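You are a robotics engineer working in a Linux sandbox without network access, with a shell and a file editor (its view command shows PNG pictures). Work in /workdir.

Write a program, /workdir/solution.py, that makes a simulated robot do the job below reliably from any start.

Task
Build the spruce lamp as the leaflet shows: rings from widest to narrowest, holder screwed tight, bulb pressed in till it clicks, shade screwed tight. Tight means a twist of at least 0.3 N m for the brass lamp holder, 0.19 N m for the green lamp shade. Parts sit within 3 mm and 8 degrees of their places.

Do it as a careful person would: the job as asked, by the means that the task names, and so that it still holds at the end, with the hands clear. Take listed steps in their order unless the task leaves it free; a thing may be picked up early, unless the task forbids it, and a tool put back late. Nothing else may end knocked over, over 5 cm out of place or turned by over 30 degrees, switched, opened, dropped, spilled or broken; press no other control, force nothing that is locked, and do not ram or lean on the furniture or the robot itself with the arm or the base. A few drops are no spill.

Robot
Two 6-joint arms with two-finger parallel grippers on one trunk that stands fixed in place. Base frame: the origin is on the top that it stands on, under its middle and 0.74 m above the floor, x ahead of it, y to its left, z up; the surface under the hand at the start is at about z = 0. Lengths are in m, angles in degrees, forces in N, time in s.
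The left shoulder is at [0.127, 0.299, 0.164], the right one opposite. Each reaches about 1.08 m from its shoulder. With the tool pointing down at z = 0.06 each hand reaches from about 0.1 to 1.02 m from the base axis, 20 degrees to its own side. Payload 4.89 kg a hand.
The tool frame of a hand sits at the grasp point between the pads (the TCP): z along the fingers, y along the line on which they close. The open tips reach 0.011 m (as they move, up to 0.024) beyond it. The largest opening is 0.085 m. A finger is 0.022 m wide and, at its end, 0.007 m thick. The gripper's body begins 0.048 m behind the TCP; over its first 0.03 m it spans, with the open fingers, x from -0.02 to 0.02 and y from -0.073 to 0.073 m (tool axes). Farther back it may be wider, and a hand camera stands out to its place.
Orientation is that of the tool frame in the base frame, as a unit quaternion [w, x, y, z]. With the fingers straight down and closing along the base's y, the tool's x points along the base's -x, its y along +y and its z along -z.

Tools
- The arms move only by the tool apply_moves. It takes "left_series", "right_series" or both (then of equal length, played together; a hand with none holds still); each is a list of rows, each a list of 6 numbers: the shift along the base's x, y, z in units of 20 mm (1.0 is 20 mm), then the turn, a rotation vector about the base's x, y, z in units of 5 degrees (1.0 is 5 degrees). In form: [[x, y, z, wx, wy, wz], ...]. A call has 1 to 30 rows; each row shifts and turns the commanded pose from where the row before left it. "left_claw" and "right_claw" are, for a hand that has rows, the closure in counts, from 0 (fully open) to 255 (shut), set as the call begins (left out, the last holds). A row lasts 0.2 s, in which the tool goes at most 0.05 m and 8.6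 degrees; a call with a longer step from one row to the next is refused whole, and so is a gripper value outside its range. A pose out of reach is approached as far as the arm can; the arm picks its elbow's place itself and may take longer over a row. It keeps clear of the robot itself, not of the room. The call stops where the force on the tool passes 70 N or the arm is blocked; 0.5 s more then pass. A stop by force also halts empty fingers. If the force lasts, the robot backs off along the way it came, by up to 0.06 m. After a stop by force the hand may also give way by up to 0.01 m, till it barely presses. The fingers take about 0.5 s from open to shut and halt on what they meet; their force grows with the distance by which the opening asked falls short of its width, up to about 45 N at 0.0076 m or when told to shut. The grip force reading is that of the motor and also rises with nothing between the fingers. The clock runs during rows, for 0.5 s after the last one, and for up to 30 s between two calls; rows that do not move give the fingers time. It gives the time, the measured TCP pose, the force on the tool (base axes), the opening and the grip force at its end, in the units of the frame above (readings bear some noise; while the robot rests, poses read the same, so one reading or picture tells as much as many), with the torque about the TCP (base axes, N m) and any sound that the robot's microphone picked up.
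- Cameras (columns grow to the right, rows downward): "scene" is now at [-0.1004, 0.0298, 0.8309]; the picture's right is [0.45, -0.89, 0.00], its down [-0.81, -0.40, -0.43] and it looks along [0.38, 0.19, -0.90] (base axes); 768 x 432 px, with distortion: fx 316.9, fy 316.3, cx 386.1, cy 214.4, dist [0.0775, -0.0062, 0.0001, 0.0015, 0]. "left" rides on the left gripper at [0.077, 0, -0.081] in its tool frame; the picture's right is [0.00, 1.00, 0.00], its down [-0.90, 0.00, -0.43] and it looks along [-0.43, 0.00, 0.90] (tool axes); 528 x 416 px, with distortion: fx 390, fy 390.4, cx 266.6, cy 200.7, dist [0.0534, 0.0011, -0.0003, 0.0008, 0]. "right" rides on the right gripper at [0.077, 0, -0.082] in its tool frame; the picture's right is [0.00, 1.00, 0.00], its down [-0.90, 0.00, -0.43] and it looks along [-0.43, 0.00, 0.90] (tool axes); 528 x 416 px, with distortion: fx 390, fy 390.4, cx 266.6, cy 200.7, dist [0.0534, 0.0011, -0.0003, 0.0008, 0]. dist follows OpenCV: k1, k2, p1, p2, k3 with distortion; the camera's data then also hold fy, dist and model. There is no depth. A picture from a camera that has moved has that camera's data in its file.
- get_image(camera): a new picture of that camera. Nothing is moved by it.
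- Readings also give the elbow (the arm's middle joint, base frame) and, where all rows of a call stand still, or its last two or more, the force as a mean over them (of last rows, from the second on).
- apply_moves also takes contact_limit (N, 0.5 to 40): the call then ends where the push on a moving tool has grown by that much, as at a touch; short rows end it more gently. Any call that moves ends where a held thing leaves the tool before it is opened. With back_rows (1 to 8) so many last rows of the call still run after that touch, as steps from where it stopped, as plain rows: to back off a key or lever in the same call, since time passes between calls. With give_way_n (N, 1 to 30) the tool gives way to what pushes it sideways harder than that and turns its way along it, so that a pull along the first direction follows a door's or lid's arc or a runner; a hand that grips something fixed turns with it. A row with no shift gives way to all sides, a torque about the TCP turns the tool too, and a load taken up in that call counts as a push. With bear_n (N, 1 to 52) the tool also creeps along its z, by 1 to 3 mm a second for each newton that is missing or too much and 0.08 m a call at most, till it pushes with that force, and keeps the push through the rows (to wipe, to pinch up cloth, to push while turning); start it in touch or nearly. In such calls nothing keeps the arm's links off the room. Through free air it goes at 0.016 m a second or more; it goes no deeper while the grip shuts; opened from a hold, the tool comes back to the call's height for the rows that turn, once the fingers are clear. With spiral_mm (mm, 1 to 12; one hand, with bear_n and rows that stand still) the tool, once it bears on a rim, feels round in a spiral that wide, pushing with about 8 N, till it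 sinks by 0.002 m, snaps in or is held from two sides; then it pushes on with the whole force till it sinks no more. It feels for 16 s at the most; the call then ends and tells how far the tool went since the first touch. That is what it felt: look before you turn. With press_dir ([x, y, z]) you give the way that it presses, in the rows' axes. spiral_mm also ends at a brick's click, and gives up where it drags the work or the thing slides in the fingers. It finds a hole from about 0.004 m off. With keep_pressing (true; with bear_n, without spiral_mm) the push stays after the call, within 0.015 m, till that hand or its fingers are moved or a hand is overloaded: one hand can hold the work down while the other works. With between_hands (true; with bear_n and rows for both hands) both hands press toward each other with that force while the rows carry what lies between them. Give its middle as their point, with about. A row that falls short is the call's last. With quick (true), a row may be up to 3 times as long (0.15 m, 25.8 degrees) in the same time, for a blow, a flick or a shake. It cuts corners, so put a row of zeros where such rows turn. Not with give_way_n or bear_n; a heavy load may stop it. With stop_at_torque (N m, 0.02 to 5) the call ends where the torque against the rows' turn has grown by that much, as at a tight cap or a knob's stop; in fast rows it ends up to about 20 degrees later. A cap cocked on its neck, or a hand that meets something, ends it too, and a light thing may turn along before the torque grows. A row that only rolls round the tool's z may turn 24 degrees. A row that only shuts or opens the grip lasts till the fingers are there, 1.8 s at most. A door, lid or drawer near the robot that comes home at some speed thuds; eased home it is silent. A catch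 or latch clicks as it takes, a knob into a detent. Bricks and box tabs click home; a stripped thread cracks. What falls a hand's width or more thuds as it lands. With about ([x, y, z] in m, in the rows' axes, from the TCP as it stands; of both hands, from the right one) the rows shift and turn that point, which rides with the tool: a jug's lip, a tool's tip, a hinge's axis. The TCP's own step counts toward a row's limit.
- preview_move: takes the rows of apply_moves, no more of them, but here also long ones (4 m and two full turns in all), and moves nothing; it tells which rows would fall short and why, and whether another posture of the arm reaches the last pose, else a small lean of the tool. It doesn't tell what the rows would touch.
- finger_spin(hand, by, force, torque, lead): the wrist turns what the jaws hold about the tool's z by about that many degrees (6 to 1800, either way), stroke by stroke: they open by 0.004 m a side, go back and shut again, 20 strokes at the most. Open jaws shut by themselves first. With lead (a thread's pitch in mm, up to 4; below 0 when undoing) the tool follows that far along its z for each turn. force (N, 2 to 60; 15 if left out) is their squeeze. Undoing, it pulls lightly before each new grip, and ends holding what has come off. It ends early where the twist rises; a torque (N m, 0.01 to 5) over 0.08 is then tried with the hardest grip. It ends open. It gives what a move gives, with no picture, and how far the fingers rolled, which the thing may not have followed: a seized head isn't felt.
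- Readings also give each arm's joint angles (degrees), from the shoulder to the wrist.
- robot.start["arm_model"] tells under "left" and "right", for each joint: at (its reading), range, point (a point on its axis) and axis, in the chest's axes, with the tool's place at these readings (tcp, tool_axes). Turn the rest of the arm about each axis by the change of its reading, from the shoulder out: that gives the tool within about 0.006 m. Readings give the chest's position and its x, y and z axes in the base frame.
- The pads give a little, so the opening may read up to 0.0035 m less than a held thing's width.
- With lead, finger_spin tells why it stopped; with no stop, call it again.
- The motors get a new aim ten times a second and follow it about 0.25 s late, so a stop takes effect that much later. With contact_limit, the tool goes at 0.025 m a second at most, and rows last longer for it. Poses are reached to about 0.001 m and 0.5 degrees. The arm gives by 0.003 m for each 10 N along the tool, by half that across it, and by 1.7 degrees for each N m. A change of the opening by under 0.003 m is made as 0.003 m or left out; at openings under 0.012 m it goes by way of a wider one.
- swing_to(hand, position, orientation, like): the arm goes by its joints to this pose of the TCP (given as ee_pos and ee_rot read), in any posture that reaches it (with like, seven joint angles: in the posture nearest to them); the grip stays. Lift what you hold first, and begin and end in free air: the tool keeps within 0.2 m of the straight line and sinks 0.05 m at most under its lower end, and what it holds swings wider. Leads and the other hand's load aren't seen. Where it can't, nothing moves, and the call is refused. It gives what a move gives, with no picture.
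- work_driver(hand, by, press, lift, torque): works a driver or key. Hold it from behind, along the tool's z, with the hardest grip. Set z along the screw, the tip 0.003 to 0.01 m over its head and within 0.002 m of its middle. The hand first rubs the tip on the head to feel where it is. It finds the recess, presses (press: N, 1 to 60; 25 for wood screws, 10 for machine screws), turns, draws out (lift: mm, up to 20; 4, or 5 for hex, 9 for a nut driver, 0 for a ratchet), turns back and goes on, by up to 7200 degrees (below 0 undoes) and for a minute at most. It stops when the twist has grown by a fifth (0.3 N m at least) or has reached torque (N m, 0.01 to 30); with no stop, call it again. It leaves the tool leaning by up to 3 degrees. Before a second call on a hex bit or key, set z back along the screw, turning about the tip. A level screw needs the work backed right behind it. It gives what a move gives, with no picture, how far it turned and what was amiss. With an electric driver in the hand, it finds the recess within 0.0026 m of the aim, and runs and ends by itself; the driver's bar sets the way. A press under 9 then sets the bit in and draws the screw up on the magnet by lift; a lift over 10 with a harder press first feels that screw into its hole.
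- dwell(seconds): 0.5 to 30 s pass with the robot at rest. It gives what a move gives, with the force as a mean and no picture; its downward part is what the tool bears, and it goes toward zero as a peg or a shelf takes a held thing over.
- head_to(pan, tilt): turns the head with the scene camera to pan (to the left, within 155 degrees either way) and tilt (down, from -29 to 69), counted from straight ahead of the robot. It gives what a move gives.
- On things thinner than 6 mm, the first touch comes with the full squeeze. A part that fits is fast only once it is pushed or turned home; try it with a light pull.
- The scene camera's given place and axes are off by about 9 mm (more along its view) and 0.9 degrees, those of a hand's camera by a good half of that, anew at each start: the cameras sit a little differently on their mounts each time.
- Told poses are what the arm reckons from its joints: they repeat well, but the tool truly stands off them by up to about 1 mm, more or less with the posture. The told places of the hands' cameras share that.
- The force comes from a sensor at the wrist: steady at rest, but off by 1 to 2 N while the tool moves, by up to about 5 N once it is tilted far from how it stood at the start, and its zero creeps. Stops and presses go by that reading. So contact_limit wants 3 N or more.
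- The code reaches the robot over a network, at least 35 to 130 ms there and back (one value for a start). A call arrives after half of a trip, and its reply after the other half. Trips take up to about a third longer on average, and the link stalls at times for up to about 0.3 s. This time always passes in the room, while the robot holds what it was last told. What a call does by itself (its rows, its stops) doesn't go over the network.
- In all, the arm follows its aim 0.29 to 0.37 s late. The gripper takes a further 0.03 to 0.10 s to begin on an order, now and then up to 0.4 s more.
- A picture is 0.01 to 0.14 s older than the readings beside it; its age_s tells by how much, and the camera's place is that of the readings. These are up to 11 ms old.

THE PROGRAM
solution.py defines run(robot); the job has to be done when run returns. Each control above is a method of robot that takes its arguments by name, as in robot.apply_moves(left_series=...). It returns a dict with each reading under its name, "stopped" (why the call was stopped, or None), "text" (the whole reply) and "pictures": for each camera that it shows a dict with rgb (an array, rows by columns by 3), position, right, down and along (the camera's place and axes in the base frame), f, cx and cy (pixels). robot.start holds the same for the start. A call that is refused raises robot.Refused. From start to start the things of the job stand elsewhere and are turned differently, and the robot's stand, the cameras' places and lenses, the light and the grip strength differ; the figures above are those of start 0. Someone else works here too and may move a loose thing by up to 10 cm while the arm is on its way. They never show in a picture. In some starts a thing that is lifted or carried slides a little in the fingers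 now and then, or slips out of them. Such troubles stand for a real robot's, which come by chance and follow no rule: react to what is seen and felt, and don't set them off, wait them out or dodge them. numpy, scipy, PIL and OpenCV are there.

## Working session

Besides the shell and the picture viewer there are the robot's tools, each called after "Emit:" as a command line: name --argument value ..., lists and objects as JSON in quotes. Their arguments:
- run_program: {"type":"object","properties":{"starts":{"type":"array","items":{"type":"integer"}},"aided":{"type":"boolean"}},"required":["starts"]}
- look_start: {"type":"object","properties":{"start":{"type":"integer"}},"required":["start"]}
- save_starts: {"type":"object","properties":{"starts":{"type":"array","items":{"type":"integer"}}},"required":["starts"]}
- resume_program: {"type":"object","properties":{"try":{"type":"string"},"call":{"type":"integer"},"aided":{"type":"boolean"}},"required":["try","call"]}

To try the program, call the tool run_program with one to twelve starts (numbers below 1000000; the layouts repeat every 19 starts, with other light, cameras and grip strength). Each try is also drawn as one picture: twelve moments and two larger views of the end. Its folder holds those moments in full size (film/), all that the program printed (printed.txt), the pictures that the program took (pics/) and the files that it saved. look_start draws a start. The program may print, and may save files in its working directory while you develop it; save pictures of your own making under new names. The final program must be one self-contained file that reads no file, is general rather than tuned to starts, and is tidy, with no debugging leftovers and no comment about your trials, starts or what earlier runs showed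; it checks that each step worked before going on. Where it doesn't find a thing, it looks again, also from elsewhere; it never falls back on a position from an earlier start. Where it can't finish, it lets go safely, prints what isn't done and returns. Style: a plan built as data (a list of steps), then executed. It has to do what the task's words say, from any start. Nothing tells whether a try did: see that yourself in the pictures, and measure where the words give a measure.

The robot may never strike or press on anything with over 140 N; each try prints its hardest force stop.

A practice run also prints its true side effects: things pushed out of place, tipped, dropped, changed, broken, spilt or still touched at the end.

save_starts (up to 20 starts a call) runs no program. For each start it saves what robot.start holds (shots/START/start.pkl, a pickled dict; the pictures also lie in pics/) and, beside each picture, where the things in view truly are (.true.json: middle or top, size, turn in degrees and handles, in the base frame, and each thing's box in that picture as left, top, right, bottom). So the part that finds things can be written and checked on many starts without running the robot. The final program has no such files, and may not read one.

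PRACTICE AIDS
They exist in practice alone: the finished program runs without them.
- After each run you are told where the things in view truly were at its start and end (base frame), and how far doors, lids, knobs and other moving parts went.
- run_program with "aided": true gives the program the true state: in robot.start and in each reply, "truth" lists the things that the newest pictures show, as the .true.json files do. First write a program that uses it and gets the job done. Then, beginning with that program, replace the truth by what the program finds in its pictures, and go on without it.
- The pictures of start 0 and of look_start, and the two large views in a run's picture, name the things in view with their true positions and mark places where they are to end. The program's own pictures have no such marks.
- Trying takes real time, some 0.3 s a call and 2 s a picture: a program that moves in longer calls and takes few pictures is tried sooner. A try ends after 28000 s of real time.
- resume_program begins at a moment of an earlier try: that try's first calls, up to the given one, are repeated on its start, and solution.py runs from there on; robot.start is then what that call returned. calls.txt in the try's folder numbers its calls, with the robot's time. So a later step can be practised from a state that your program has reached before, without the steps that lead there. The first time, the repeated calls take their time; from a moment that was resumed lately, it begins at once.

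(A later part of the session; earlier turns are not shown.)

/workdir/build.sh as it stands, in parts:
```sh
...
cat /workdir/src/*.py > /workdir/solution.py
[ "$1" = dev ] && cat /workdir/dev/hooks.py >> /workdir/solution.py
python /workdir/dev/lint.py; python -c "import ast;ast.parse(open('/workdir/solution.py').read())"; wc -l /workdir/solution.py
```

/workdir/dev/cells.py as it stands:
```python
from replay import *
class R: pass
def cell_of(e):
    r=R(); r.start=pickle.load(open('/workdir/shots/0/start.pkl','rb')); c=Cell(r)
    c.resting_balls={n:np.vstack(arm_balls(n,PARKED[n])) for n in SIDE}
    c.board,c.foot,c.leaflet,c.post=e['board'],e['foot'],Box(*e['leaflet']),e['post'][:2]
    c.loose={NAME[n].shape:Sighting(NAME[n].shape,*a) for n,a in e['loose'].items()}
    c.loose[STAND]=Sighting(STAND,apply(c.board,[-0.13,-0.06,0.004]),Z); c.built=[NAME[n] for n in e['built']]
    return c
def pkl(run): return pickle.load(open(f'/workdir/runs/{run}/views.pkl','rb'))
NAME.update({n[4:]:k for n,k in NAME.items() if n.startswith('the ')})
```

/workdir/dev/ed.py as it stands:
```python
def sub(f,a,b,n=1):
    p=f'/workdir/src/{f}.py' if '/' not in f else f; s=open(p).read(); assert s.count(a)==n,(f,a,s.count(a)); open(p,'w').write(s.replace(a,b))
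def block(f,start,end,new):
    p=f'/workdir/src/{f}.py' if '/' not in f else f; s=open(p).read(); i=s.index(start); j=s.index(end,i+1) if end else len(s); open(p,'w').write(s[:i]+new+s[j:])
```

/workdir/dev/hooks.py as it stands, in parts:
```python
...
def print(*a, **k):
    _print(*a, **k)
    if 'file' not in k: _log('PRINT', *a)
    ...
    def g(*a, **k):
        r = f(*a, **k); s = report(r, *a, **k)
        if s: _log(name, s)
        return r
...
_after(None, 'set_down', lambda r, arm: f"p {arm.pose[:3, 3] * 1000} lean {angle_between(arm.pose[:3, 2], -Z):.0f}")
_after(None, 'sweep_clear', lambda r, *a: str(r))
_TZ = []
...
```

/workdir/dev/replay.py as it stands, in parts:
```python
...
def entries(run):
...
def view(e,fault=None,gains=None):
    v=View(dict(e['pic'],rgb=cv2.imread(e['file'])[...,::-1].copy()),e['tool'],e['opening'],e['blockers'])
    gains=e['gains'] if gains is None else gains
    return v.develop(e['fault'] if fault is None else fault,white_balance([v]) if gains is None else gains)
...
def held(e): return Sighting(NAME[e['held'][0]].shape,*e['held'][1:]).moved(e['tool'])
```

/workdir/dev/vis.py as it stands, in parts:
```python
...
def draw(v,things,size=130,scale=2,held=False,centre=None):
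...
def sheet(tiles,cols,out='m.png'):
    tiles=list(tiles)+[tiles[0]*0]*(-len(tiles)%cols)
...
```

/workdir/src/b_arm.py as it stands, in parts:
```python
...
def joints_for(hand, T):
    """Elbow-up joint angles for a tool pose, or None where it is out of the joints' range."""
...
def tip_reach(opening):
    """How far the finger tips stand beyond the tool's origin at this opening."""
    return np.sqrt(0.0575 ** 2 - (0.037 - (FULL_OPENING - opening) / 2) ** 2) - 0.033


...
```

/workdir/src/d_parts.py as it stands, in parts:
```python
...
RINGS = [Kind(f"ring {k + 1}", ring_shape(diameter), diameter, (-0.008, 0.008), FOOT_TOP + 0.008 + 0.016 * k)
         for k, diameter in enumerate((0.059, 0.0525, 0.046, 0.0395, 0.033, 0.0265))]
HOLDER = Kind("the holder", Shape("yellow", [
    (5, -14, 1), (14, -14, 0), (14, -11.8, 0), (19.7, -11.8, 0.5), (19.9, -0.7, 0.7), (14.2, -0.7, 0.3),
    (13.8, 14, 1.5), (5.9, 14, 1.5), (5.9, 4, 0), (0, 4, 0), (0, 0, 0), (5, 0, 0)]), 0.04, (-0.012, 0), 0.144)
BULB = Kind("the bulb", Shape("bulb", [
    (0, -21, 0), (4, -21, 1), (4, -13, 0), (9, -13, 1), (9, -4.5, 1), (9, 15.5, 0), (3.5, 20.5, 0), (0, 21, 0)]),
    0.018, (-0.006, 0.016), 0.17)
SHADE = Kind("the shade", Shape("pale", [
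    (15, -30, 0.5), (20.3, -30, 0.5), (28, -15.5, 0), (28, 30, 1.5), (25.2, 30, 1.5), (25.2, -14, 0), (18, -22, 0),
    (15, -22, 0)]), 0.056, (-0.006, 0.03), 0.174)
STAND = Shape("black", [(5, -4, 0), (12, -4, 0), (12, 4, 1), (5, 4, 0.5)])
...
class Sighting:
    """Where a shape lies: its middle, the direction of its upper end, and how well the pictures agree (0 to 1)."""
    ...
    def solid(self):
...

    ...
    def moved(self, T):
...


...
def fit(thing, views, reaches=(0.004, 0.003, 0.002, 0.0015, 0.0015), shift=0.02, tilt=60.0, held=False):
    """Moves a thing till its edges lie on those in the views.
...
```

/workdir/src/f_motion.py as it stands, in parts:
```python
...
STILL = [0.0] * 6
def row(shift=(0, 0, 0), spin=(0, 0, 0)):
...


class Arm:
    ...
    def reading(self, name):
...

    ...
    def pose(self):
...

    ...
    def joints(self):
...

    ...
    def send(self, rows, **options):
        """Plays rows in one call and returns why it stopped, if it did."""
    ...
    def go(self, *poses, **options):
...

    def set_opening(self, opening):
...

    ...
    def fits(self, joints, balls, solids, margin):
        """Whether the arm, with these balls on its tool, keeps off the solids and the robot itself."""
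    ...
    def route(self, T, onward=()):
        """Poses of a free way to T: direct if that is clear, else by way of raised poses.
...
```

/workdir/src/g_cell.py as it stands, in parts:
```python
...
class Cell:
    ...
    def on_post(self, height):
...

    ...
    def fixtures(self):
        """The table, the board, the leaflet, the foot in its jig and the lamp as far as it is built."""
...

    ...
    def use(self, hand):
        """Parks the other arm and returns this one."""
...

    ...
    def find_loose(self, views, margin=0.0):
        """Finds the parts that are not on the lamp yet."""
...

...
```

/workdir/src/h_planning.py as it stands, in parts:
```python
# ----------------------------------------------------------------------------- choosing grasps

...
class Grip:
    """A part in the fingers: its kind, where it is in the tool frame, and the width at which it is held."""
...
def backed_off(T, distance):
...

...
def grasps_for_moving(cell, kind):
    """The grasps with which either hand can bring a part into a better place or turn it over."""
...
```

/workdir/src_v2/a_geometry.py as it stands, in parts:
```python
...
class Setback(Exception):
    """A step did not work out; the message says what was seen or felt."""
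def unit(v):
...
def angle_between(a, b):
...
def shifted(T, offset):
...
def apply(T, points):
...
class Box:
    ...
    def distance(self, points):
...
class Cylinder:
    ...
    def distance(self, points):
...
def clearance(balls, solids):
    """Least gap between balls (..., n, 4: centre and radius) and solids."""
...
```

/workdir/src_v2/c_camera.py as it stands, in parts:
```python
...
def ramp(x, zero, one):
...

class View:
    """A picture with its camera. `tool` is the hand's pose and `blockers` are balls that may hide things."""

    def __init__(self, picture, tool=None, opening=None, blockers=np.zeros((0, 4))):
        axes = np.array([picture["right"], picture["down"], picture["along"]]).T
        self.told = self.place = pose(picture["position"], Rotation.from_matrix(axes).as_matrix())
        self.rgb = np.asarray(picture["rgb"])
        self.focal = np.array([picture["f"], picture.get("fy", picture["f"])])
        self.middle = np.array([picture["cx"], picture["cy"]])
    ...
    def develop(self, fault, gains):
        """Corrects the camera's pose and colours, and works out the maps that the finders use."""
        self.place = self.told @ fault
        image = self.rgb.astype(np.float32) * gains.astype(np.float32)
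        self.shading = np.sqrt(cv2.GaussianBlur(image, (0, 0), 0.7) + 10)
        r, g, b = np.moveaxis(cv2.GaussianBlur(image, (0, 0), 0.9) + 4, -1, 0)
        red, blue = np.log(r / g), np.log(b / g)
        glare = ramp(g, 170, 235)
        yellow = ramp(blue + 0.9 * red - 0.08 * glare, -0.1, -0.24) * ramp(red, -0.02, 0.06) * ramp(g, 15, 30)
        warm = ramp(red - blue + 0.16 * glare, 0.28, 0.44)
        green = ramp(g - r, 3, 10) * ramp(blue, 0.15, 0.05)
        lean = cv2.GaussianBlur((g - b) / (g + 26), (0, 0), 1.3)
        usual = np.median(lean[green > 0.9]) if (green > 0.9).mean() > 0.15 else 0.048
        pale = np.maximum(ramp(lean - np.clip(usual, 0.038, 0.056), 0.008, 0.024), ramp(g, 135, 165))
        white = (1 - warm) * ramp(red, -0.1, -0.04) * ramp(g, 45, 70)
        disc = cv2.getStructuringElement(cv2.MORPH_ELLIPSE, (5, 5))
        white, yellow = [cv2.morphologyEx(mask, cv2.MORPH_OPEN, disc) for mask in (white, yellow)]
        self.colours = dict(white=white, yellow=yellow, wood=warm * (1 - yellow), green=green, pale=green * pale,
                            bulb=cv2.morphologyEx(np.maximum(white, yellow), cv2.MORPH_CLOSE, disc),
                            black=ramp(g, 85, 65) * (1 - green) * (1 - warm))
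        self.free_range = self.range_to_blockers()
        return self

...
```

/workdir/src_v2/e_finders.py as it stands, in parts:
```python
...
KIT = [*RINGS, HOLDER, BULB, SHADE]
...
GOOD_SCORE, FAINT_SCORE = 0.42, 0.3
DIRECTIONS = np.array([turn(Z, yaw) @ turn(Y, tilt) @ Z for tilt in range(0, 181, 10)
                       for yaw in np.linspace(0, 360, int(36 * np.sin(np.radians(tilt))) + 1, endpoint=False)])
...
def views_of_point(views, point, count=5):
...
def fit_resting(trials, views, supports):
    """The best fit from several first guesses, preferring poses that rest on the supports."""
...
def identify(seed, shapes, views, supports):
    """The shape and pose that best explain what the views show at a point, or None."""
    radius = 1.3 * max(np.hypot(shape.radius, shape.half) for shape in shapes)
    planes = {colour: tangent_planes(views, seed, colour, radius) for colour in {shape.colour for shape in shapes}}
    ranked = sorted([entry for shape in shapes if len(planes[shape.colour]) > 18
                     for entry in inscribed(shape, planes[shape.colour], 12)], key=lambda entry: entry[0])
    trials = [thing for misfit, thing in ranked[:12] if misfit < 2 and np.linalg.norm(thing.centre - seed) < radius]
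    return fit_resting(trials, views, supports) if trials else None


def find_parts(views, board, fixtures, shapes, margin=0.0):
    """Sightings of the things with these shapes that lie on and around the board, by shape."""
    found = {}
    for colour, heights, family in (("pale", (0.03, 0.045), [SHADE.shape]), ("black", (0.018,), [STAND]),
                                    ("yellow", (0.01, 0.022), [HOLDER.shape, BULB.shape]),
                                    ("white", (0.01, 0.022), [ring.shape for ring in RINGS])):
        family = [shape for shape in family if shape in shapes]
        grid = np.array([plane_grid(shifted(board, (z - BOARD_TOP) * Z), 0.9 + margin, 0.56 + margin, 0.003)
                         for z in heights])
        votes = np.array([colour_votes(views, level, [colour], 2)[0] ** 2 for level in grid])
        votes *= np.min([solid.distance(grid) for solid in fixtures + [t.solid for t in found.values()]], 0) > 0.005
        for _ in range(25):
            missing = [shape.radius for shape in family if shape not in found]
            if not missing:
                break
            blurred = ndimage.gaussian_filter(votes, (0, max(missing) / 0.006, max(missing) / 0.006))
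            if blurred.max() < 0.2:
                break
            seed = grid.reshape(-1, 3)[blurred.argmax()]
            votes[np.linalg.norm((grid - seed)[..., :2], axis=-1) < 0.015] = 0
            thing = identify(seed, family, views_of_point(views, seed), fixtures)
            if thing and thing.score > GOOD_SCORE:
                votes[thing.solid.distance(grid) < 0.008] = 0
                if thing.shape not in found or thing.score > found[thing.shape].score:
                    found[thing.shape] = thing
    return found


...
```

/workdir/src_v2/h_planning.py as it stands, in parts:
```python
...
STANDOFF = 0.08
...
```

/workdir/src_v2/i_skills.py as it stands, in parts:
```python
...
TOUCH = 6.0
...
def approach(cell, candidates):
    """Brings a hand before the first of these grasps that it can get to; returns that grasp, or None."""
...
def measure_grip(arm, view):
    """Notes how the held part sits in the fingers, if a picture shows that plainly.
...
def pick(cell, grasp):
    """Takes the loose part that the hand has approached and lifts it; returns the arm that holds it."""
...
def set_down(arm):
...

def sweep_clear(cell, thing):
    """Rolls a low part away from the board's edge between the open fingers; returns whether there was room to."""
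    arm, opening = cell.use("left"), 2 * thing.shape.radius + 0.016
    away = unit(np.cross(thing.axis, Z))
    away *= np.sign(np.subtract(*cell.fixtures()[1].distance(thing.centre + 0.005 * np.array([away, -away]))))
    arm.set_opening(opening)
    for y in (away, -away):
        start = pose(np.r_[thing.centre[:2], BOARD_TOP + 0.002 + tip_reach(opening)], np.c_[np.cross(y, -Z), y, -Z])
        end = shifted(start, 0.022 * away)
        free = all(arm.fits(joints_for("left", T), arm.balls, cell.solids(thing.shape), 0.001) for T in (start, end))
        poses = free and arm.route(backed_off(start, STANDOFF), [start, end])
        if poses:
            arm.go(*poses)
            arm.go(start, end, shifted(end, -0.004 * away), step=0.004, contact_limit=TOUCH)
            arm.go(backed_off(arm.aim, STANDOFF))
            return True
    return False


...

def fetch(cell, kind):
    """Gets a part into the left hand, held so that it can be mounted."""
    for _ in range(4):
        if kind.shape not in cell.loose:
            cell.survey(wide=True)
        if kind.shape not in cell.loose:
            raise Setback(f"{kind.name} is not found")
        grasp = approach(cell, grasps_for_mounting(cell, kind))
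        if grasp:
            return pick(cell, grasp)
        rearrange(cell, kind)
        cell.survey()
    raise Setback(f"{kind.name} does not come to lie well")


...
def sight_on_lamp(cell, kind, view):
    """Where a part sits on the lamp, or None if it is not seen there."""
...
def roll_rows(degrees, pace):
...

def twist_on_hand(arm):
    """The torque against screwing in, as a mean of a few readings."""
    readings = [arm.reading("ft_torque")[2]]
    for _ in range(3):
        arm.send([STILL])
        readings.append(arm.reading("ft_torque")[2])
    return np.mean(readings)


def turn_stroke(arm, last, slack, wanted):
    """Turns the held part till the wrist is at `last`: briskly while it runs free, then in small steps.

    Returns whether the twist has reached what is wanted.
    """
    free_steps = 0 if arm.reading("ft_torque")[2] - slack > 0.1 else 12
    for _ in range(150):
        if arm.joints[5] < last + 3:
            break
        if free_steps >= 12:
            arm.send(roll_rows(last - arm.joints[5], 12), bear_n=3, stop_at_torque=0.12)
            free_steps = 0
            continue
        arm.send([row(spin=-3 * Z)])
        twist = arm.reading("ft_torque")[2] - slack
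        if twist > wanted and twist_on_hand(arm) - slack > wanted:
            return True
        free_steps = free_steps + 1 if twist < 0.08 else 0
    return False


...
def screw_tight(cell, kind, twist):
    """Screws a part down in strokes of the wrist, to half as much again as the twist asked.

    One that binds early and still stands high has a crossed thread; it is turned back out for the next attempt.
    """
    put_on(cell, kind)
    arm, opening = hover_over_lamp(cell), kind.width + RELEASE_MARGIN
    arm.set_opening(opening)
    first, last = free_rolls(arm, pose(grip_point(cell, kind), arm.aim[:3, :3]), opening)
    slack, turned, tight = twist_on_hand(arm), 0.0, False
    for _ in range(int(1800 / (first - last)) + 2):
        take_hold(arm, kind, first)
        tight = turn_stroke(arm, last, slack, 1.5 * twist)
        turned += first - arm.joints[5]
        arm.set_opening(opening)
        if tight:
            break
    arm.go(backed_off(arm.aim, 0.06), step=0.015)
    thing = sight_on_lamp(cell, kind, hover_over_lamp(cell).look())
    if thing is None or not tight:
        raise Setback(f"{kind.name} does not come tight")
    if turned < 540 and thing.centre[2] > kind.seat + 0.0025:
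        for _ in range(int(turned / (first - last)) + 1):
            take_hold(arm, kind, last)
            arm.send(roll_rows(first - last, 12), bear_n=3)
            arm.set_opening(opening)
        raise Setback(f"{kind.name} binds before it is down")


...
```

View /workdir/m.png

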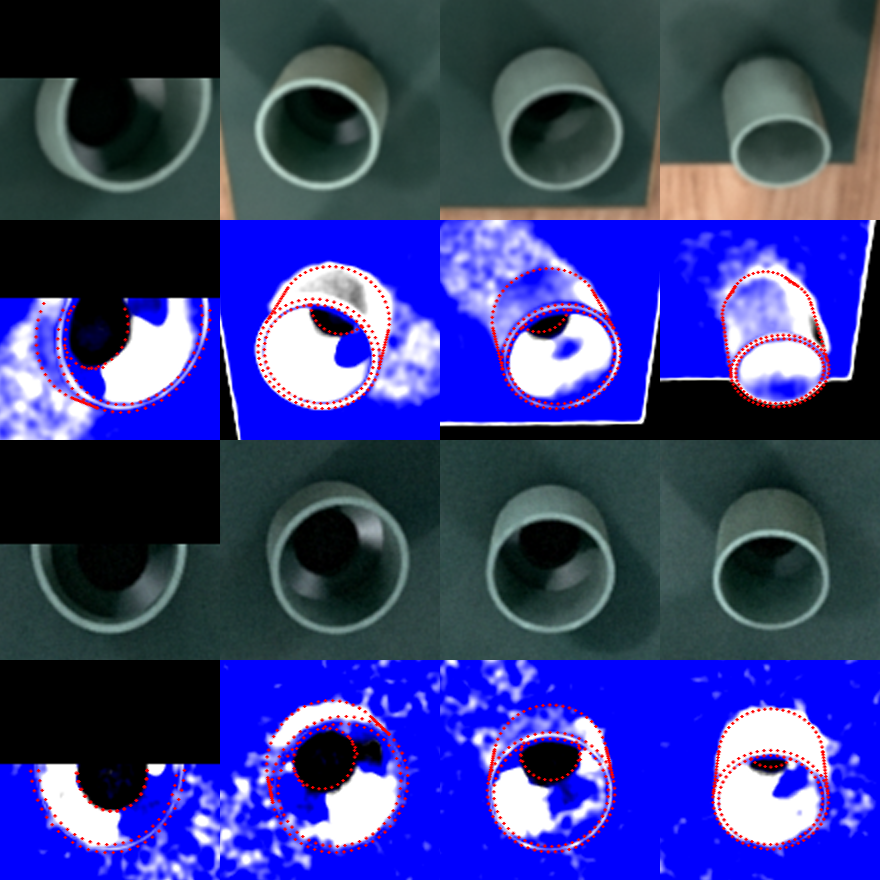

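```bash
cd /workdir/dev && cat > surveys.py <<'E'
from cells import *
def surveys(run):
    """(views, reference entry, truth) of each near tour in a run"""
    E=entries(run); log=open(f'/workdir/runs/{run}/log.txt').read()
    for last in map(int,re.findall(r'find_loose #(\d+)',log)):
        first=last
        while first>0 and E[first-1]['by']=='tour' and last-first<7: first-=1
        ref=E[last+1] if last==7 else E[last]
        tr={}
        for e in E[first:last+1]: tr.update(e['truth'])
        yield last,E[first:last+1],ref,tr
SH=[(1,7),(10,7),(10,62),(12,7),(13,7),(14,7),(14,78),(15,7),(15,58),(16,7),(16,90),(18,7),(4,7),(4,73),(4,81),(4,101),(4,117),(5,7),(5,42),(8,7),(9,7),(9,78),(9,105)]
def get(run,i):
    last,E,ref,tr=[s for s in surveys(run) if s[0]==i][0]
    return [view(e,ref['fault'],ref['gains']) for e in E],cell_of(ref),tr
E
cat > tshade.py <<'E'
from surveys import *
tiles=[];out=[]
for n,i in SH[int(sys.argv[1])::2]:
    V,c,tr=get(f'016_start{n}',i); t=tr['the shade']; t0=time.process_time()
    th=find_parts(V,c.board,c.fixtures(),[SHADE.shape]).get(SHADE.shape)
    out.append(f"{n}#{i} "+(f"{th.score:.2f} e{np.linalg.norm(th.centre-t['centre'])*1000:.1f} t{angle_between(th.axis,Z):.0f}/{t['tilt']}" if th else 'MISSING')+f" {time.process_time()-t0:.0f}s")
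    for v in views_of_point(V,np.array(t['centre']))[1:3]:
        tiles.append(draw(v,[],120,1.1,centre=np.array(t['centre']))); v.rgb=np.uint8(np.dstack([v.colours['pale'],v.colours['pale'],v.colours['green']])*255); tiles.append(draw(v,[],120,1.1,centre=np.array(t['centre'])))
print(' | '.join(out)); sheet(tiles,12,f'/workdir/m_{sys.argv[1]}.png')
E
cat > both.sh <<'E'
#!/bin/sh
export OMP_NUM_THREADS=1 OPENBLAS_NUM_THREADS=1
timeout 570 python $1 0 > /tmp/o0.txt 2>&1 &
timeout 570 python $1 1 > /tmp/o1.txt 2>&1; wait; cat /tmp/o0.txt /tmp/o1.txt | head -${2:-40}
E
chmod +x both.sh; cd ..; python - <<'E'
import sys; sys.path.insert(0,'dev')
from ed import *
block('c_camera',"        lean = cv2.Gauss","        white = (1 - warm)","")
sub('c_camera',"green=green, pale=green * pale,\n                            bulb","green=green,\n                            pale=paler_than_mat(g, b, green),\n                            bulb")
sub('c_camera',"class View:",'''def paler_than_mat(g, b, green):
    """Where a picture shows the shade: green that is lighter or yellower than the mat, or lies inside a light rim."""
    yellowness = cv2.GaussianBlur((g - b) / (g + 26), (0, 0), 1.3)
    mat = green > 0.9
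    usual, level = (np.median(yellowness[mat]), np.median(g[mat])) if mat.mean() > 0.15 else (0.048, 90)
    yellower = ramp(yellowness - np.clip(usual, 0.038, 0.056), 0.008, 0.024) * ramp(g / level, 0.7, 0.95)
    rim = green * ramp(g / cv2.morphologyEx(g, cv2.MORPH_OPEN, np.ones((13, 13))), 1.15, 1.35)
    pale = np.maximum(rim, green * np.maximum(yellower, ramp(g / level, 1.25, 1.5)))
    return np.maximum(pale, ndimage.binary_fill_holes(pale > 0.5) & (pale <= 0.5)).astype(np.float32)


class View:''')
E
cd dev; ./both.sh tshade.py; python -c "
import cv2,numpy as np
cv2.imwrite('/workdir/m.png',np.vstack([cv2.imread('/workdir/m_%d.png'%i) for i in (0,1)]))"
```

```text
1#7 0.69 e0.9 t0/0 1s | 10#62 0.75 e0.9 t0/0 1s | 13#7 0.71 e0.3 t0/0 1s | 14#78 0.69 e0.5 t0/0 1s | 15#58 0.62 e0.6 t75/75 1s | 16#90 0.69 e1.1 t0/0 1s | 4#7 0.49 e0.4 t0/0 1s | 4#81 0.52 e0.1 t0/0 1s | 4#117 0.54 e0.3 t0/0 1s | 5#42 0.54 e0.8 t0/0 1s | 9#7 0.65 e1.0 t0/0 1s | 9#105 0.63 e0.4 t0/0 1s
10#7 0.65 e1.0 t0/0 1s | 12#7 0.71 e0.4 t0/0 1s | 14#7 0.69 e0.3 t0/0 1s | 15#7 0.66 e1.2 t71/71 1s | 16#7 0.71 e1.0 t0/0 1s | 18#7 0.62 e2.1 t53/52 1s | 4#73 0.56 e0.4 t0/0 1s | 4#101 0.56 e0.5 t0/0 1s | 5#7 0.54 e1.0 t0/0 1s | 8#7 0.66 e1.1 t0/0 1s | 9#78 0.66 e0.3 t0/0 1s
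```

View /workdir/m.png

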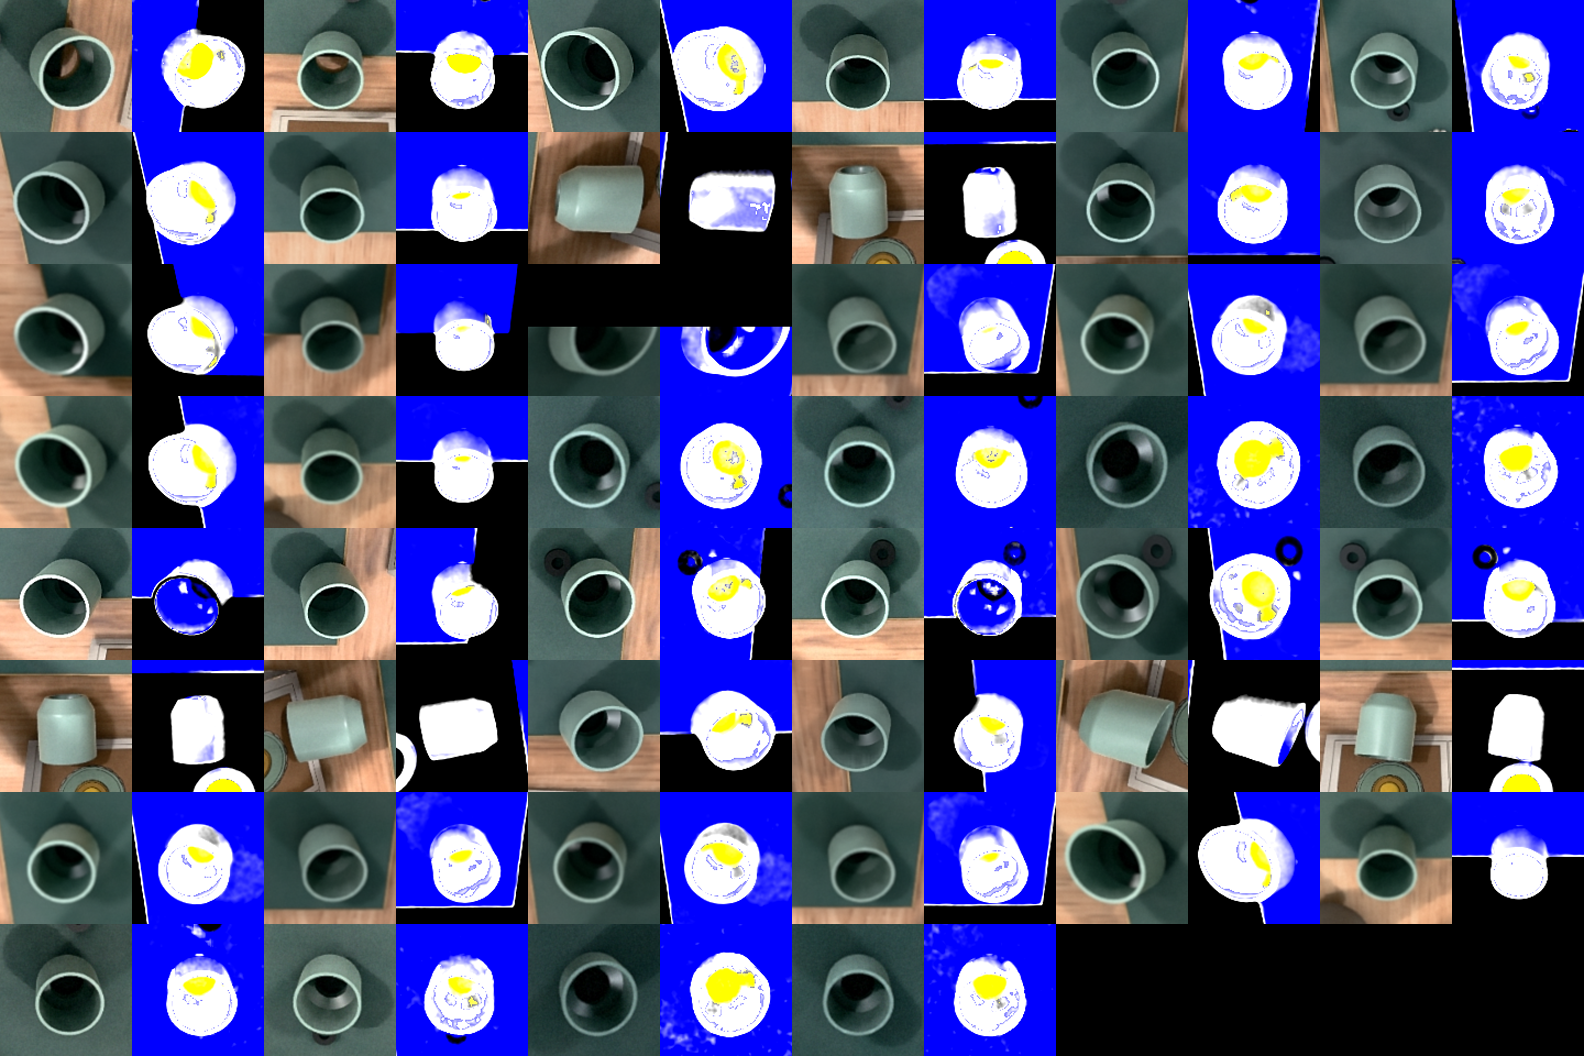

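```bash
cd /workdir; python - <<'E'
import sys; sys.path.insert(0,'dev')
from ed import *
sub('c_camera',"""    rim = green * ramp(g / cv2.morphologyEx(g, cv2.MORPH_OPEN, np.ones((13, 13))), 1.15, 1.35)
    pale = np.maximum(rim, green * np.maximum(yellower, ramp(g / level, 1.25, 1.5)))
    return np.maximum(pale, ndimage.binary_fill_holes(pale > 0.5) & (pale <= 0.5)).astype(np.float32)
""","""    ridge = ramp(g / cv2.morphologyEx(g, cv2.MORPH_OPEN, np.ones((13, 13))), 1.15, 1.35)
    pale = np.maximum(ridge * np.maximum(green, ramp(g, 170, 200)),
                      green * np.maximum(yellower, ramp(g / level, 1.25, 1.5)))
    return np.maximum(pale, ndimage.binary_erosion(ndimage.binary_fill_holes(pale > 0.5))).astype(np.float32)
""")
sub('c_camera',"pale=paler_than_mat(g, b, green),","pale=paler_than_mat(g, b, green) * (1 - white) * (1 - warm),")
E
cd dev; ./both.sh tshade.py; cat > t.py <<'E'
from cells import *
out=[]
for n in (1,5,8,9,12,13,14,15,16,18)[int(sys.argv[1])::2]:
    E=entries(f'016_start{n}'); s=f"{n}: "
    for e in E:
        t=e['truth'].get('the shade')
        if not t: continue
        if e['held'] and e['held'][0]=='the shade':
            v=view(e); a=R(); a.held=Grip(SHADE,Sighting(SHADE.shape,*e['held'][1:]),.056) if e['by']=='pick' else prev; measure_grip(a,v); prev=a.held; th=a.held.thing.moved(v.tool)
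            if e['by'][:3]=='low': s+=f"H{th.score:.2f} {(th.centre-t['centre'])*1000} "
        elif e['by']=='pick' and not e['held'] and len(e['built'])==8:
            th=Sighting(SHADE.shape,*e['loose']['the shade']); a=fit(th,[view(e)],shift=.002,tilt=5); s+=f"P{a.score:.2f} {np.linalg.norm(a.centre-th.centre)*1000:.1f} "
        elif e['by'] in('is_on_lamp','screw_tight') and len(e['built'])>=8:
            c=cell_of(e); r=sight_on_lamp(c,SHADE,view(e)); s+=f"L{t['centre'][2]:.3f}:"+(f"{r.score:.2f},{r.centre[2]:.3f} " if r else '- ')
    print(s)
E
./both.sh t.py | cut -c1-420
```

```text
1#7 0.71 e0.8 t0/0 1s | 10#62 0.75 e0.9 t0/0 1s | 13#7 0.72 e0.3 t0/0 1s | 14#78 0.70 e0.5 t0/0 1s | 15#58 0.61 e0.6 t75/75 1s | 16#90 0.69 e1.1 t0/0 1s | 4#7 0.47 e0.4 t0/0 1s | 4#81 0.53 e0.1 t0/0 1s | 4#117 0.56 e0.3 t0/0 1s | 5#42 0.51 e0.7 t0/0 1s | 9#7 0.65 e1.0 t0/0 1s | 9#105 0.62 e0.3 t0/0 1s
10#7 0.68 e0.9 t0/0 1s | 12#7 0.72 e0.5 t0/0 1s | 14#7 0.71 e0.3 t0/0 1s | 15#7 0.64 e1.3 t71/71 1s | 16#7 0.69 e1.0 t0/0 1s | 18#7 0.62 e2.2 t52/52 1s | 4#73 0.57 e0.4 t0/0 1s | 4#101 0.56 e0.5 t0/0 1s | 5#7 0.53 e1.0 t0/0 1s | 8#7 0.67 e1.1 t0/0 1s | 9#78 0.67 e0.3 t0/0 1s
1: L0.042:- P0.76 0.7 H0.71 [0.4 0.6 0.5] L0.179:0.82,0.180 L0.179:0.83,0.180 L0.173:0.81,0.174 
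8: L0.042:- P0.78 1.2 H0.63 [0.4 0.3 1.2] L0.179:0.80,0.180 L0.179:0.79,0.180 L0.173:0.82,0.174 
12: L0.042:- P0.79 0.8 H0.68 [-0.4  0.6  0.1] L0.179:0.86,0.180 L0.179:0.87,0.180 L0.173:0.86,0.174 
14: L0.042:- P0.80 0.7 H0.58 [ 0.2  0.1 -0.5] P0.82 0.5 H0.58 [-0.1  0.2 -0.3] L0.179:0.81,0.179 L0.179:0.80,0.180 L0.173:0.83,0.173 
16: L0.042:- P0.81 0.7 H0.61 [ 0.3 -0.1  1.9] P0.80 1.1 H0.61 [0.5 0.3 1.3] P0.83 1.1 H0.65 [0.2 0.5 1.8] P0.81 1.1 H0.65 [0.2 0.1 1.6] L0.179:0.83,0.180 L0.179:0.83,0.180 L0.173:0.86,0.174 
5: L0.042:- P0.70 0.8 H0.57 [-0.2  0.2  0.8] L0.179:0.77,0.180 L0.179:0.78,0.180 L0.173:0.76,0.174 
9: L0.042:- P0.83 1.0 H0.69 [-0.2 -0.2  0.7] L0.042:- L0.042:- P0.79 0.6 H0.71 [-0.1  0.9  0.9] L0.179:0.82,0.180 L0.179:0.83,0.180 L0.173:0.84,0.173 
13: L0.042:- P0.79 0.8 H0.68 [-0.   0.5 -0.1] L0.179:0.85,0.180 L0.179:0.84,0.180 L0.173:0.84,0.174 
15: L0.031:- L0.031:- P0.55 1.2 P0.57 0.9 H0.61 [ 0.4 -0.   0.2] L0.179:0.84,0.181 L0.179:0.83,0.181 L0.173:0.85,0.174 
18: L0.034:- P0.71 0.4 H0.44 [1.3 0.2 0.3] L0.179:0.86,0.180 L0.179:0.86,0.180 L0.173:0.85,0.174 
```

```bash
cd /workdir/dev; cat > t.py <<'E'
from surveys import *
G=find_parts.__globals__; idf=G['identify']; seen=[]
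def spy(*a):
    r=idf(*a); seen.append(r); return r
G['identify']=spy; NM={k.shape:k.name[-4:] for k in KIT}
for n in (1,4,5,8,9,10,12,13,14,15,16,18)[int(sys.argv[1])::2]:
    V,c,tr=get(f'016_start{n}',7); G['GOOD_SCORE']=0.42
    c.find_loose(V); s=f"{n}: true "+' '.join(f"{c.loose[k.shape].score:.2f}" if k.shape in c.loose else '--' for k in KIT)
    seen.clear(); lamp=Cylinder(c.on_post(0),Z,0.012,0.22)
    find_parts(V,c.board,c.fixtures()+[lamp]+[Cylinder(t.centre,t.axis,t.shape.radius+.003,t.shape.half+.003) for t in c.loose.values()],[k.shape for k in KIT])
    F=[r for r in seen if r and min(np.linalg.norm(r.centre-t.centre) for t in c.loose.values() if t.shape.colour==r.shape.colour)>0.02]
    print(s,'false',len(seen),' '.join(f"{NM[r.shape]}:{r.score:.2f}" for r in sorted(F,key=lambda r:-r.score)[:4]))
E
./both.sh t.py | cut -c1-420
```

```text
1: true 0.73 0.79 0.73 0.77 0.73 0.75 0.67 0.78 0.71 false 13 ng 6:0.46 lder:0.21
5: true 0.66 0.60 0.64 0.74 0.62 0.61 0.69 0.70 0.53 false 9 ng 1:0.30
9: true 0.78 0.64 0.69 0.80 0.69 0.69 0.71 0.73 0.65 false 11 ng 4:0.34 ng 1:0.07
12: true 0.77 0.70 0.73 0.78 0.77 0.82 0.77 0.78 0.72 false 11 
14: true 0.75 0.69 0.72 0.68 0.72 0.75 0.71 0.68 0.71 false 12 ng 6:0.59 ng 3:0.38
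16: true 0.79 0.73 0.74 0.77 0.82 0.83 0.51 0.79 0.69 false 11 ng 4:0.42 ng 1:0.26 bulb:0.25
4: true 0.63 0.64 0.62 0.65 0.64 0.64 0.67 0.55 0.47 false 12 bulb:0.26
8: true 0.77 0.78 0.81 0.73 0.74 0.63 0.65 0.78 0.67 false 13 bulb:0.58 ng 4:0.44
10: true 0.84 0.81 0.80 0.81 0.68 0.83 0.74 0.80 0.68 false 10 
13: true 0.76 0.75 0.83 0.74 0.73 0.74 0.66 0.74 0.72 false 16 ng 2:0.43 ng 4:0.26 ng 3:0.20 bulb:0.17
15: true 0.76 0.72 0.75 0.79 0.73 0.77 0.73 0.75 0.64 false 12 ng 3:0.39 lder:0.23
18: true 0.78 0.74 0.74 0.77 0.76 0.73 0.73 0.78 0.62 false 8 ng 5:0.34 ng 5:0.30
```

```bash
cd /workdir/dev; python - <<'E'
s=open('t.py').read()
s=s.replace("(1,4,5,8,9,10,12,13,14,15,16,18)","(1,14,16,8,13,15)")
s+="""    for r in F:
        if r.score>0.37:
            o=min(c.loose.values(),key=lambda t:t.solid.distance(r.centre)); print('   ',NM[r.shape],f"{r.score:.2f}",apply(np.linalg.inv(c.board),r.centre)*1000,'near',NM.get(o.shape),round(float(o.solid.distance(r.centre))*1000),'fix',np.round([1000*f.distance(r.centre) for f in c.fixtures()[:4]]),'rest',round(1000*float(clearance(r.rims,c.fixtures())),1))
"""
open('t.py','w').write(s)
E
./both.sh t.py | grep -v true | cut -c1-420
```

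```text
    ng 6 0.46 [-203.  -203.6   -1.9] near hade 69 fix [ 10.  74.  -7. 244.] rest -16.7
    ng 4 0.42 [-106.4 -192.4   -0.9] near lder 87 fix [ 11.  62.  -4. 187.] rest -17.6
    ng 2 0.43 [-167.5 -165.5   -1.2] near hade 76 fix [ 11.  36.  -3. 193.] rest -14.4
    ng 3 0.38 [-284.7 -220.8    0.6] near hade 200 fix [ 13.  91. -11. 314.] rest -19.1
    ng 6 0.59 [ 115.8 -211.8   -4.4] near lder 75 fix [  8.  82.  -6. 207.] rest -17.5
    bulb 0.58 [-115.2  224.7   -1.7] near ng 3 72 fix [ 10.  95. 414. 164.] rest -0.7
    ng 4 0.44 [-192.6 -202.9   -7. ] near hade 125 fix [  5.  73.  -8. 236.] rest -16.9
    ng 3 0.39 [-125.6 -200.3   24.2] near hade 29 fix [ 36.  74.  20. 200.] rest -1.2
```

```bash
cd /workdir/dev; cat > t2.py <<'E'
from surveys import *
V,c,tr=get('016_start8',7); p=apply(c.board,np.array([-115.2,224.7,-1.7])/1000); print(p)
T=[draw(v,[],160,2,centre=p) for v in views_of_point(V,p)][:3]
V,c,tr=get('016_start15',7); p=apply(c.board,np.array([-125.6,-200.3,24])/1000); print(p)
T+=[draw(v,[],160,2,centre=p) for v in views_of_point(V,p)][:2]
sheet(T,5)
E
python t2.py | head
```

```text
[0.1 0.4 0. ]
[ 0.4 -0.   0. ]
```

View /workdir/m.png

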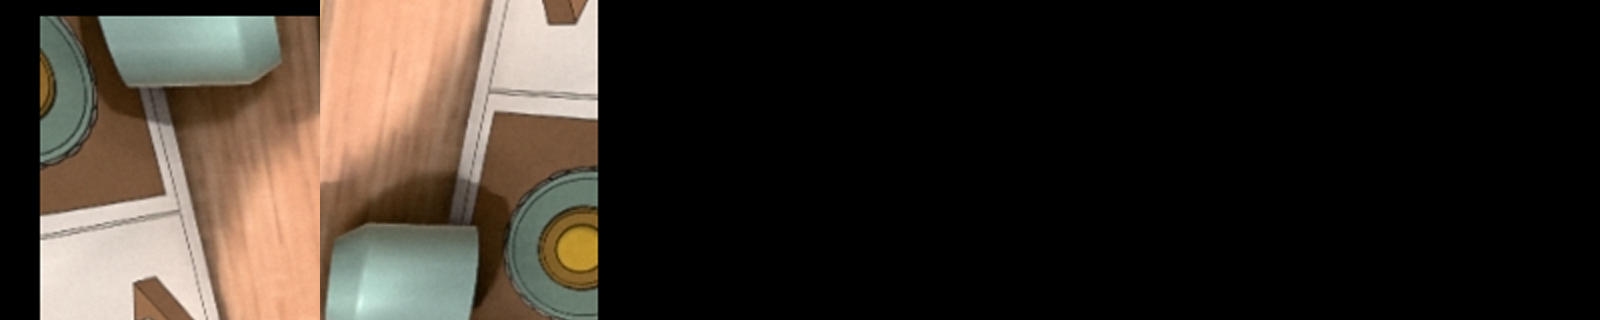

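```bash
cd /workdir; python - <<'E'
import sys; sys.path.insert(0,'dev')
from ed import *
sub('e_finders',"""    return fit_resting(trials, views, supports) if trials else None
""","""    thing = trials and fit_resting(trials, views, supports)
    possible = thing and clearance(thing.rims, supports) > -0.008 and len(views_of_point(views, thing.centre)) > 1
    return thing if possible else None
""")
sub('e_finders',"""    for colour, heights, family in (("pale", (0.03, 0.045), [SHADE.shape]), ("black", (0.018,), [STAND]),
                                    ("yellow", (0.01, 0.022), [HOLDER.shape, BULB.shape]),
                                    ("white", (0.01, 0.022), [ring.shape for ring in RINGS])):
""","""    for colour, heights, least_score, family in SEARCHES:
""")
sub('e_finders',"            if thing and thing.score > GOOD_SCORE:","            if thing and thing.score > least_score:")
sub('e_finders',"DIRECTIONS = np","""SEARCHES = [("pale", (0.03, 0.045), 0.35, [SHADE.shape]),
            ("black", (0.018,), GOOD_SCORE, [STAND]),
            ("yellow", (0.01, 0.022), GOOD_SCORE, [HOLDER.shape, BULB.shape]),
            ("white", (0.01, 0.022), GOOD_SCORE, [ring.shape for ring in RINGS])]
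DIRECTIONS = np""")
E
grep -h "turn_stroke True" runs/016_*/log.txt | cut -c1-260 | sed 's/turn_stroke True//'
```

```text
 336.3  roll 54 z 0.1549 [92]-12 16 15 19 24 27 29 32 38 41 45 42 44 58 .58 .45 .22
 469.1  roll 100 z 0.1945 [123]-19 22 23 29 32 .23 .17 .13 32 .22 .25 .20 34 .23 .24 .20 33 .25 .19 .16 50 .35 .28 .23
 405.0  roll 57 z 0.1553 [92]-14 16 18 21 23 26 30 33 38 41 45 .39 .31 .29 49 .41 .36 .30 55 .40 .44 .38
 326.8  roll 48 z 0.1562 [92]-12 15 17 11 21 25 24 33 37 39 45 .39 .33 .28 48 .43 .38 .31 53 .45 .39 .34 48 .27 .52 .25 62 .46 .27 .29 63 .62 .48 .15
 469.6  roll 102 z 0.1949 [123]-22 23 26 .20 .16 .13 28 .19 .15 .14 30 .22 .17 .15 34 .27 .22 .17 31 .24 .19 .16 52 .39 .28 .22
 307.3  roll 57 z 0.1552 [83]-21 25 27 33 28 39 45 .39 .32 .27 50 .49 .29 .41 52 .40 .44 .43 58 .52 .47 .48
 456.5  roll 100 z 0.1950 [124]-19 22 25 28 .21 .17 .15 30 .23 .23 .18 32 .24 .18 .16 34 .25 .21 .18 37 .27 .21 .18 52 .38 .28 .24
 376.8  roll 45 z 0.1559 [80]-15 25 29 32 34 41 41 46 48 .32 .39 .30 58 .46 .31 .41 62 .32 .28 .47 67 .27 .25 .50 67 .44 .55 .51
 643.2  roll 103 z 0.1943 [123]-16 26 27 31 .24 .20 .18 34 .26 .21 .17 36 .26 .29 .23 37 .28 .25 .21 44 .38 .28 .26
 331.9  roll 58 z 0.1555 [92]-13 18 14 21 25 28 28 33 37 44 47 .28 .34 .18 46 .49 .33 .35 52 .45 .40 .45
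 600.0  roll 86 z 0.1952 [109]-18 19 23 27 .18 .13 .11 27 .18 .13 .10 32 .23 .17 .14 33 .24 .17 .14 32 .21 .16 .13 46 .32 .24 .16
 340.6  roll 33 z 0.1558 [92]-10 17 18 20 24 25 30 32 35 23 7 25 40 44 47 .42 .36 .30 45 55 .48 .42 .31 60 .48 .20 .16 59 .33 .19 .36 62 .66 .14 .21 74 .63 .23 .57
 868.5  roll 100 z 0.1950 [120]-18 23 27 30 .26 .21 .18 32 .24 .20 .18 35 .27 .21 .18 35 .25 .21 .18 49 .38 .27 .24
 322.9  roll 38 z 0.1552 [91]-12 16 17 19 23 26 26 5 9 30 34 39 42 47 .42 .29 .18 50 .45 .35 .25 55 .36 .34 .15 58 .27 .49 .45 63 .41 .29 .13 63 .46 .23 .49
 475.4  roll 102 z 0.1942 [122]-19 24 26 32 .24 .19 .17 33 .25 .21 .19 33 .26 .22 .25 36 .29 .23 .22 56 .42 .32 .25
 352.3  roll 53 z 0.1563 [91]-14 17 16 21 19 26 29 32 33 41 45 .29 .22 .20 52 .44 .20 .21 54 .52 .30 .38 59 .53 .47 .28
 404.6  roll 54 z 0.1549 [90]-16 10 16 23 16 19 34 35 42 33 34 56 .31 .40 .36 60 .52 .35 .25
 569.9  roll 103 z 0.1946 [122]-24 24 28 .20 .15 .12 28 .19 .15 .12 32 .23 .17 .15 33 .24 .20 .16 32 .23 .19 .15 47 .39 .29 .22
 319.0  roll 54 z 0.1559 [89]-13 16 17 19 21 23 28 31 34 33 40 45 .43 .37 .25 53 .37 .47 .34
 463.7  roll 100 z 0.1955 [123]-21 22 24 29 .19 .14 .12 31 .21 .16 .12 32 .21 .15 .13 34 .24 .24 .19 35 .25 .19 .14 43 .33 .25 .19
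 437.4  roll 50 z 0.1559 [92]-13 14 18 19 19 26 28 32 32 41 45 .43 .21 .30 47 .42 .25 .25 52 .36 .36 .38 57 .53 .28 .27 55 .53 .40 .37
 805.6  roll 104 z 0.1951 [124]-20 22 24 29 34 .26 .20 .17 34 .26 .20 .15 34 .27 .20 .18 50 .36 .26 .21
```

```bash
cd /workdir; grep -B3 -A2 -h "slipped" runs/01[56]_*/log.txt | cut -c1-250 | head -30; grep -il "slip" runs/*/*.txt | head -20; ls runs/016_start9; tail -5 runs/016_start9/printed.txt | cut -c1-300
```

```text
 276.1 stack_top #46 0.1295
 279.8 approach left the holder lean 0 in hand [ 0.  -0.  11.6] [-0. -0.] spare 16
 285.9 send set_opening ['left_claw']   p [436.2 277.9  36.8] roll -2 F [-0.2  0.1  0.1] Tz 0.0 w 0.04
 287.8 PRINT put the holder on the post: the the holder slipped out of the fingers
 318.2 find_loose #55 fault [-0.4 -2.5  5.2] holder 0.73 e0.0 | bulb 0.72 e2.1 t100/90 | shade 0.73 e0.7
 323.8 approach left the holder lean 0 in hand [ 0.   0.  11.6] [0. 0.] spare 16
runs/016_start9/log.txt
runs/016_start9/printed.txt
calls.txt
film
film.png
log.txt
pics
printed.txt
solution.py
views.pkl
put ring 5 on the post: the fingers closed to 0.0000 m, which is not the width of ring 5
put the holder on the post: the the holder slipped out of the fingers
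put the shade on the holder: the shade catches 0.003 m short of its place
put the shade on the holder: the shade is not found
The lamp is built.
```

```bash
cd /workdir; python - <<'E'
import sys; sys.path.insert(0,'dev')
from ed import *
block('i_skills','def twist_on_hand','def turn_stroke','')
block('i_skills','    Returns whether the twist has reached what is wanted.','# ------','''    Returns whether the twist has reached what is wanted, in two steps running.
    """
    twist = arm.reading("ft_torque")[2] - slack
    free_steps = 0 if twist > 0.1 else 12
    for _ in range(150):
        if arm.joints[5] < last + 3:
            break
        if free_steps >= 12:
            arm.send(roll_rows(last - arm.joints[5], 12), bear_n=3, stop_at_torque=0.12)
            free_steps = 0
            continue
        arm.send([row(spin=-3 * Z)])
        before, twist = twist, arm.reading("ft_torque")[2] - slack
        if min(before, twist) > wanted:
            return True
        free_steps = free_steps + 1 if twist < 0.08 else 0
    return False


''')
sub('i_skills','slack, turned, tight = twist_on_hand(arm), 0.0, False','slack, turned, tight = arm.reading("ft_torque")[2], 0.0, False')
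block('i_skills','def sweep_clear','def fetch','''def roll_clear(cell, thing):
    """Rolls a lying part away from what it lies against, under the finger tips; returns whether there was room to."""
    arm, solids = cell.use("left"), cell.solids(without=thing.shape)
    across = unit(np.cross(thing.axis, Z))
    away = max((across, -across), key=lambda way: clearance(thing.moved(pose(0.015 * way)).rims, solids))
    arm.set_opening(0)
    for x in (away, -away):
        top = thing.centre + 0.005 * away + (thing.shape.radius + tip_reach(0)) * Z
        start = pose(top, np.c_[x, np.cross(x, Z), -Z])
        ends = [start, shifted(start, 0.012 * away)]
        free = all(arm.fits(joints_for("left", T), arm.balls, solids, 0.001) for T in ends)
        poses = free and arm.route(backed_off(start, STANDOFF), ends)
        if poses:
            arm.go(*poses)
            arm.go(backed_off(start, 0.002), step=0.005, contact_limit=TOUCH)
            arm.send([STILL] * 5 + [row(0.001 * away)] * 12, bear_n=3)
            arm.go(backed_off(arm.aim, STANDOFF), step=0.01)
            return True
    return False


def rearrange(cell, kind):
    """Brings a part that lies awkwardly into a better place; where no hand can get at it, a close neighbour."""
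    thing = cell.loose[kind.shape]
    gaps = {other: cell.loose[other.shape].solid.distance(thing.centre) for other in KIT if other.shape in cell.loose}
    for other in sorted(gaps, key=gaps.get):
        grasp = gaps[other] < 0.08 and approach(cell, grasps_for_moving(cell, other))
        if grasp:
            return set_down(pick(cell, grasp))
    if abs(thing.axis[2]) > 0.5 or not roll_clear(cell, thing):
        raise Setback(f"no hand can get at {kind.name}")


''')
sub('dev/hooks.py',"'sweep_clear'","'roll_clear'")
E
grep -h "turn_stroke" runs/016_start8/log.txt | cut -c1-200; grep -h -B2 -A6 "awkwardly" runs/016_start16/log.txt | cut -c1-220
```

```text
 259.7 turn_stroke False roll -165 z 0.1549 .-2 .-3 .-3 [-165]4
 275.0 turn_stroke False roll -165 z 0.1549 [-165]4
 291.7 turn_stroke False roll -165 z 0.1553 [-165]3
 319.0 turn_stroke True roll 54 z 0.1559 [89]-13 16 17 19 21 23 28 31 34 33 40 45 .43 .37 .25 53 .37 .47 .34
 411.9 turn_stroke False roll -165 z 0.1932 .0 .0 .0 [-165]5
 429.4 turn_stroke False roll -165 z 0.1929 [-165]4
 463.7 turn_stroke True roll 100 z 0.1955 [123]-21 22 24 29 .19 .14 .12 31 .21 .16 .12 32 .21 .15 .13 34 .24 .24 .19 35 .25 .19 .14 43 .33 .25 .19
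 450.9 measure_grip #65 the bulb in hand [-6.4  0.6 20.3] [53.7  0.5] tilt 90.2 score 0.58 err [ 1.  -0.1 -0.2] true tilt 90
 457.5 measure_grip #66 the bulb in hand [-6.6  0.4 20.3] [53.4  0.3] tilt 0.8 score 0.40 err [ 0.4 -0.2 -0.1] true tilt 1
 457.5 PRINT put the bulb in the holder: the bulb sits too awkwardly in the fingers
 472.2 set_down p [160.7  48.1  97.4] lean 21
 496.3 find_loose #74 fault [-2.3 -2.2  3.4] bulb 0.81 e0.6 t90/90 | shade 0.70 e1.0
 502.2 approach left the bulb lean 10 in hand [-4.9  0.  20.3] [56.4 -0. ] spare 16
 507.5 send set_opening ['left_claw']   p [145.7  75.9  40.1] roll -6 F [0.6 0.7 0.9] Tz -0.01 w 0.0172
 509.4 measure_grip #76 the bulb in hand [-5.  -0.  20.7] [56.5  0.3] tilt 90.8 score 0.59 err [ 0.3 -0.7  0.1] true tilt 90
 514.8 measure_grip #77 the bulb in hand [-5.5 -0.1 20.7] [56.7  1.8] tilt 2.1 score 0.42 err [-0.1 -0.3 -0.5] true tilt 1
```

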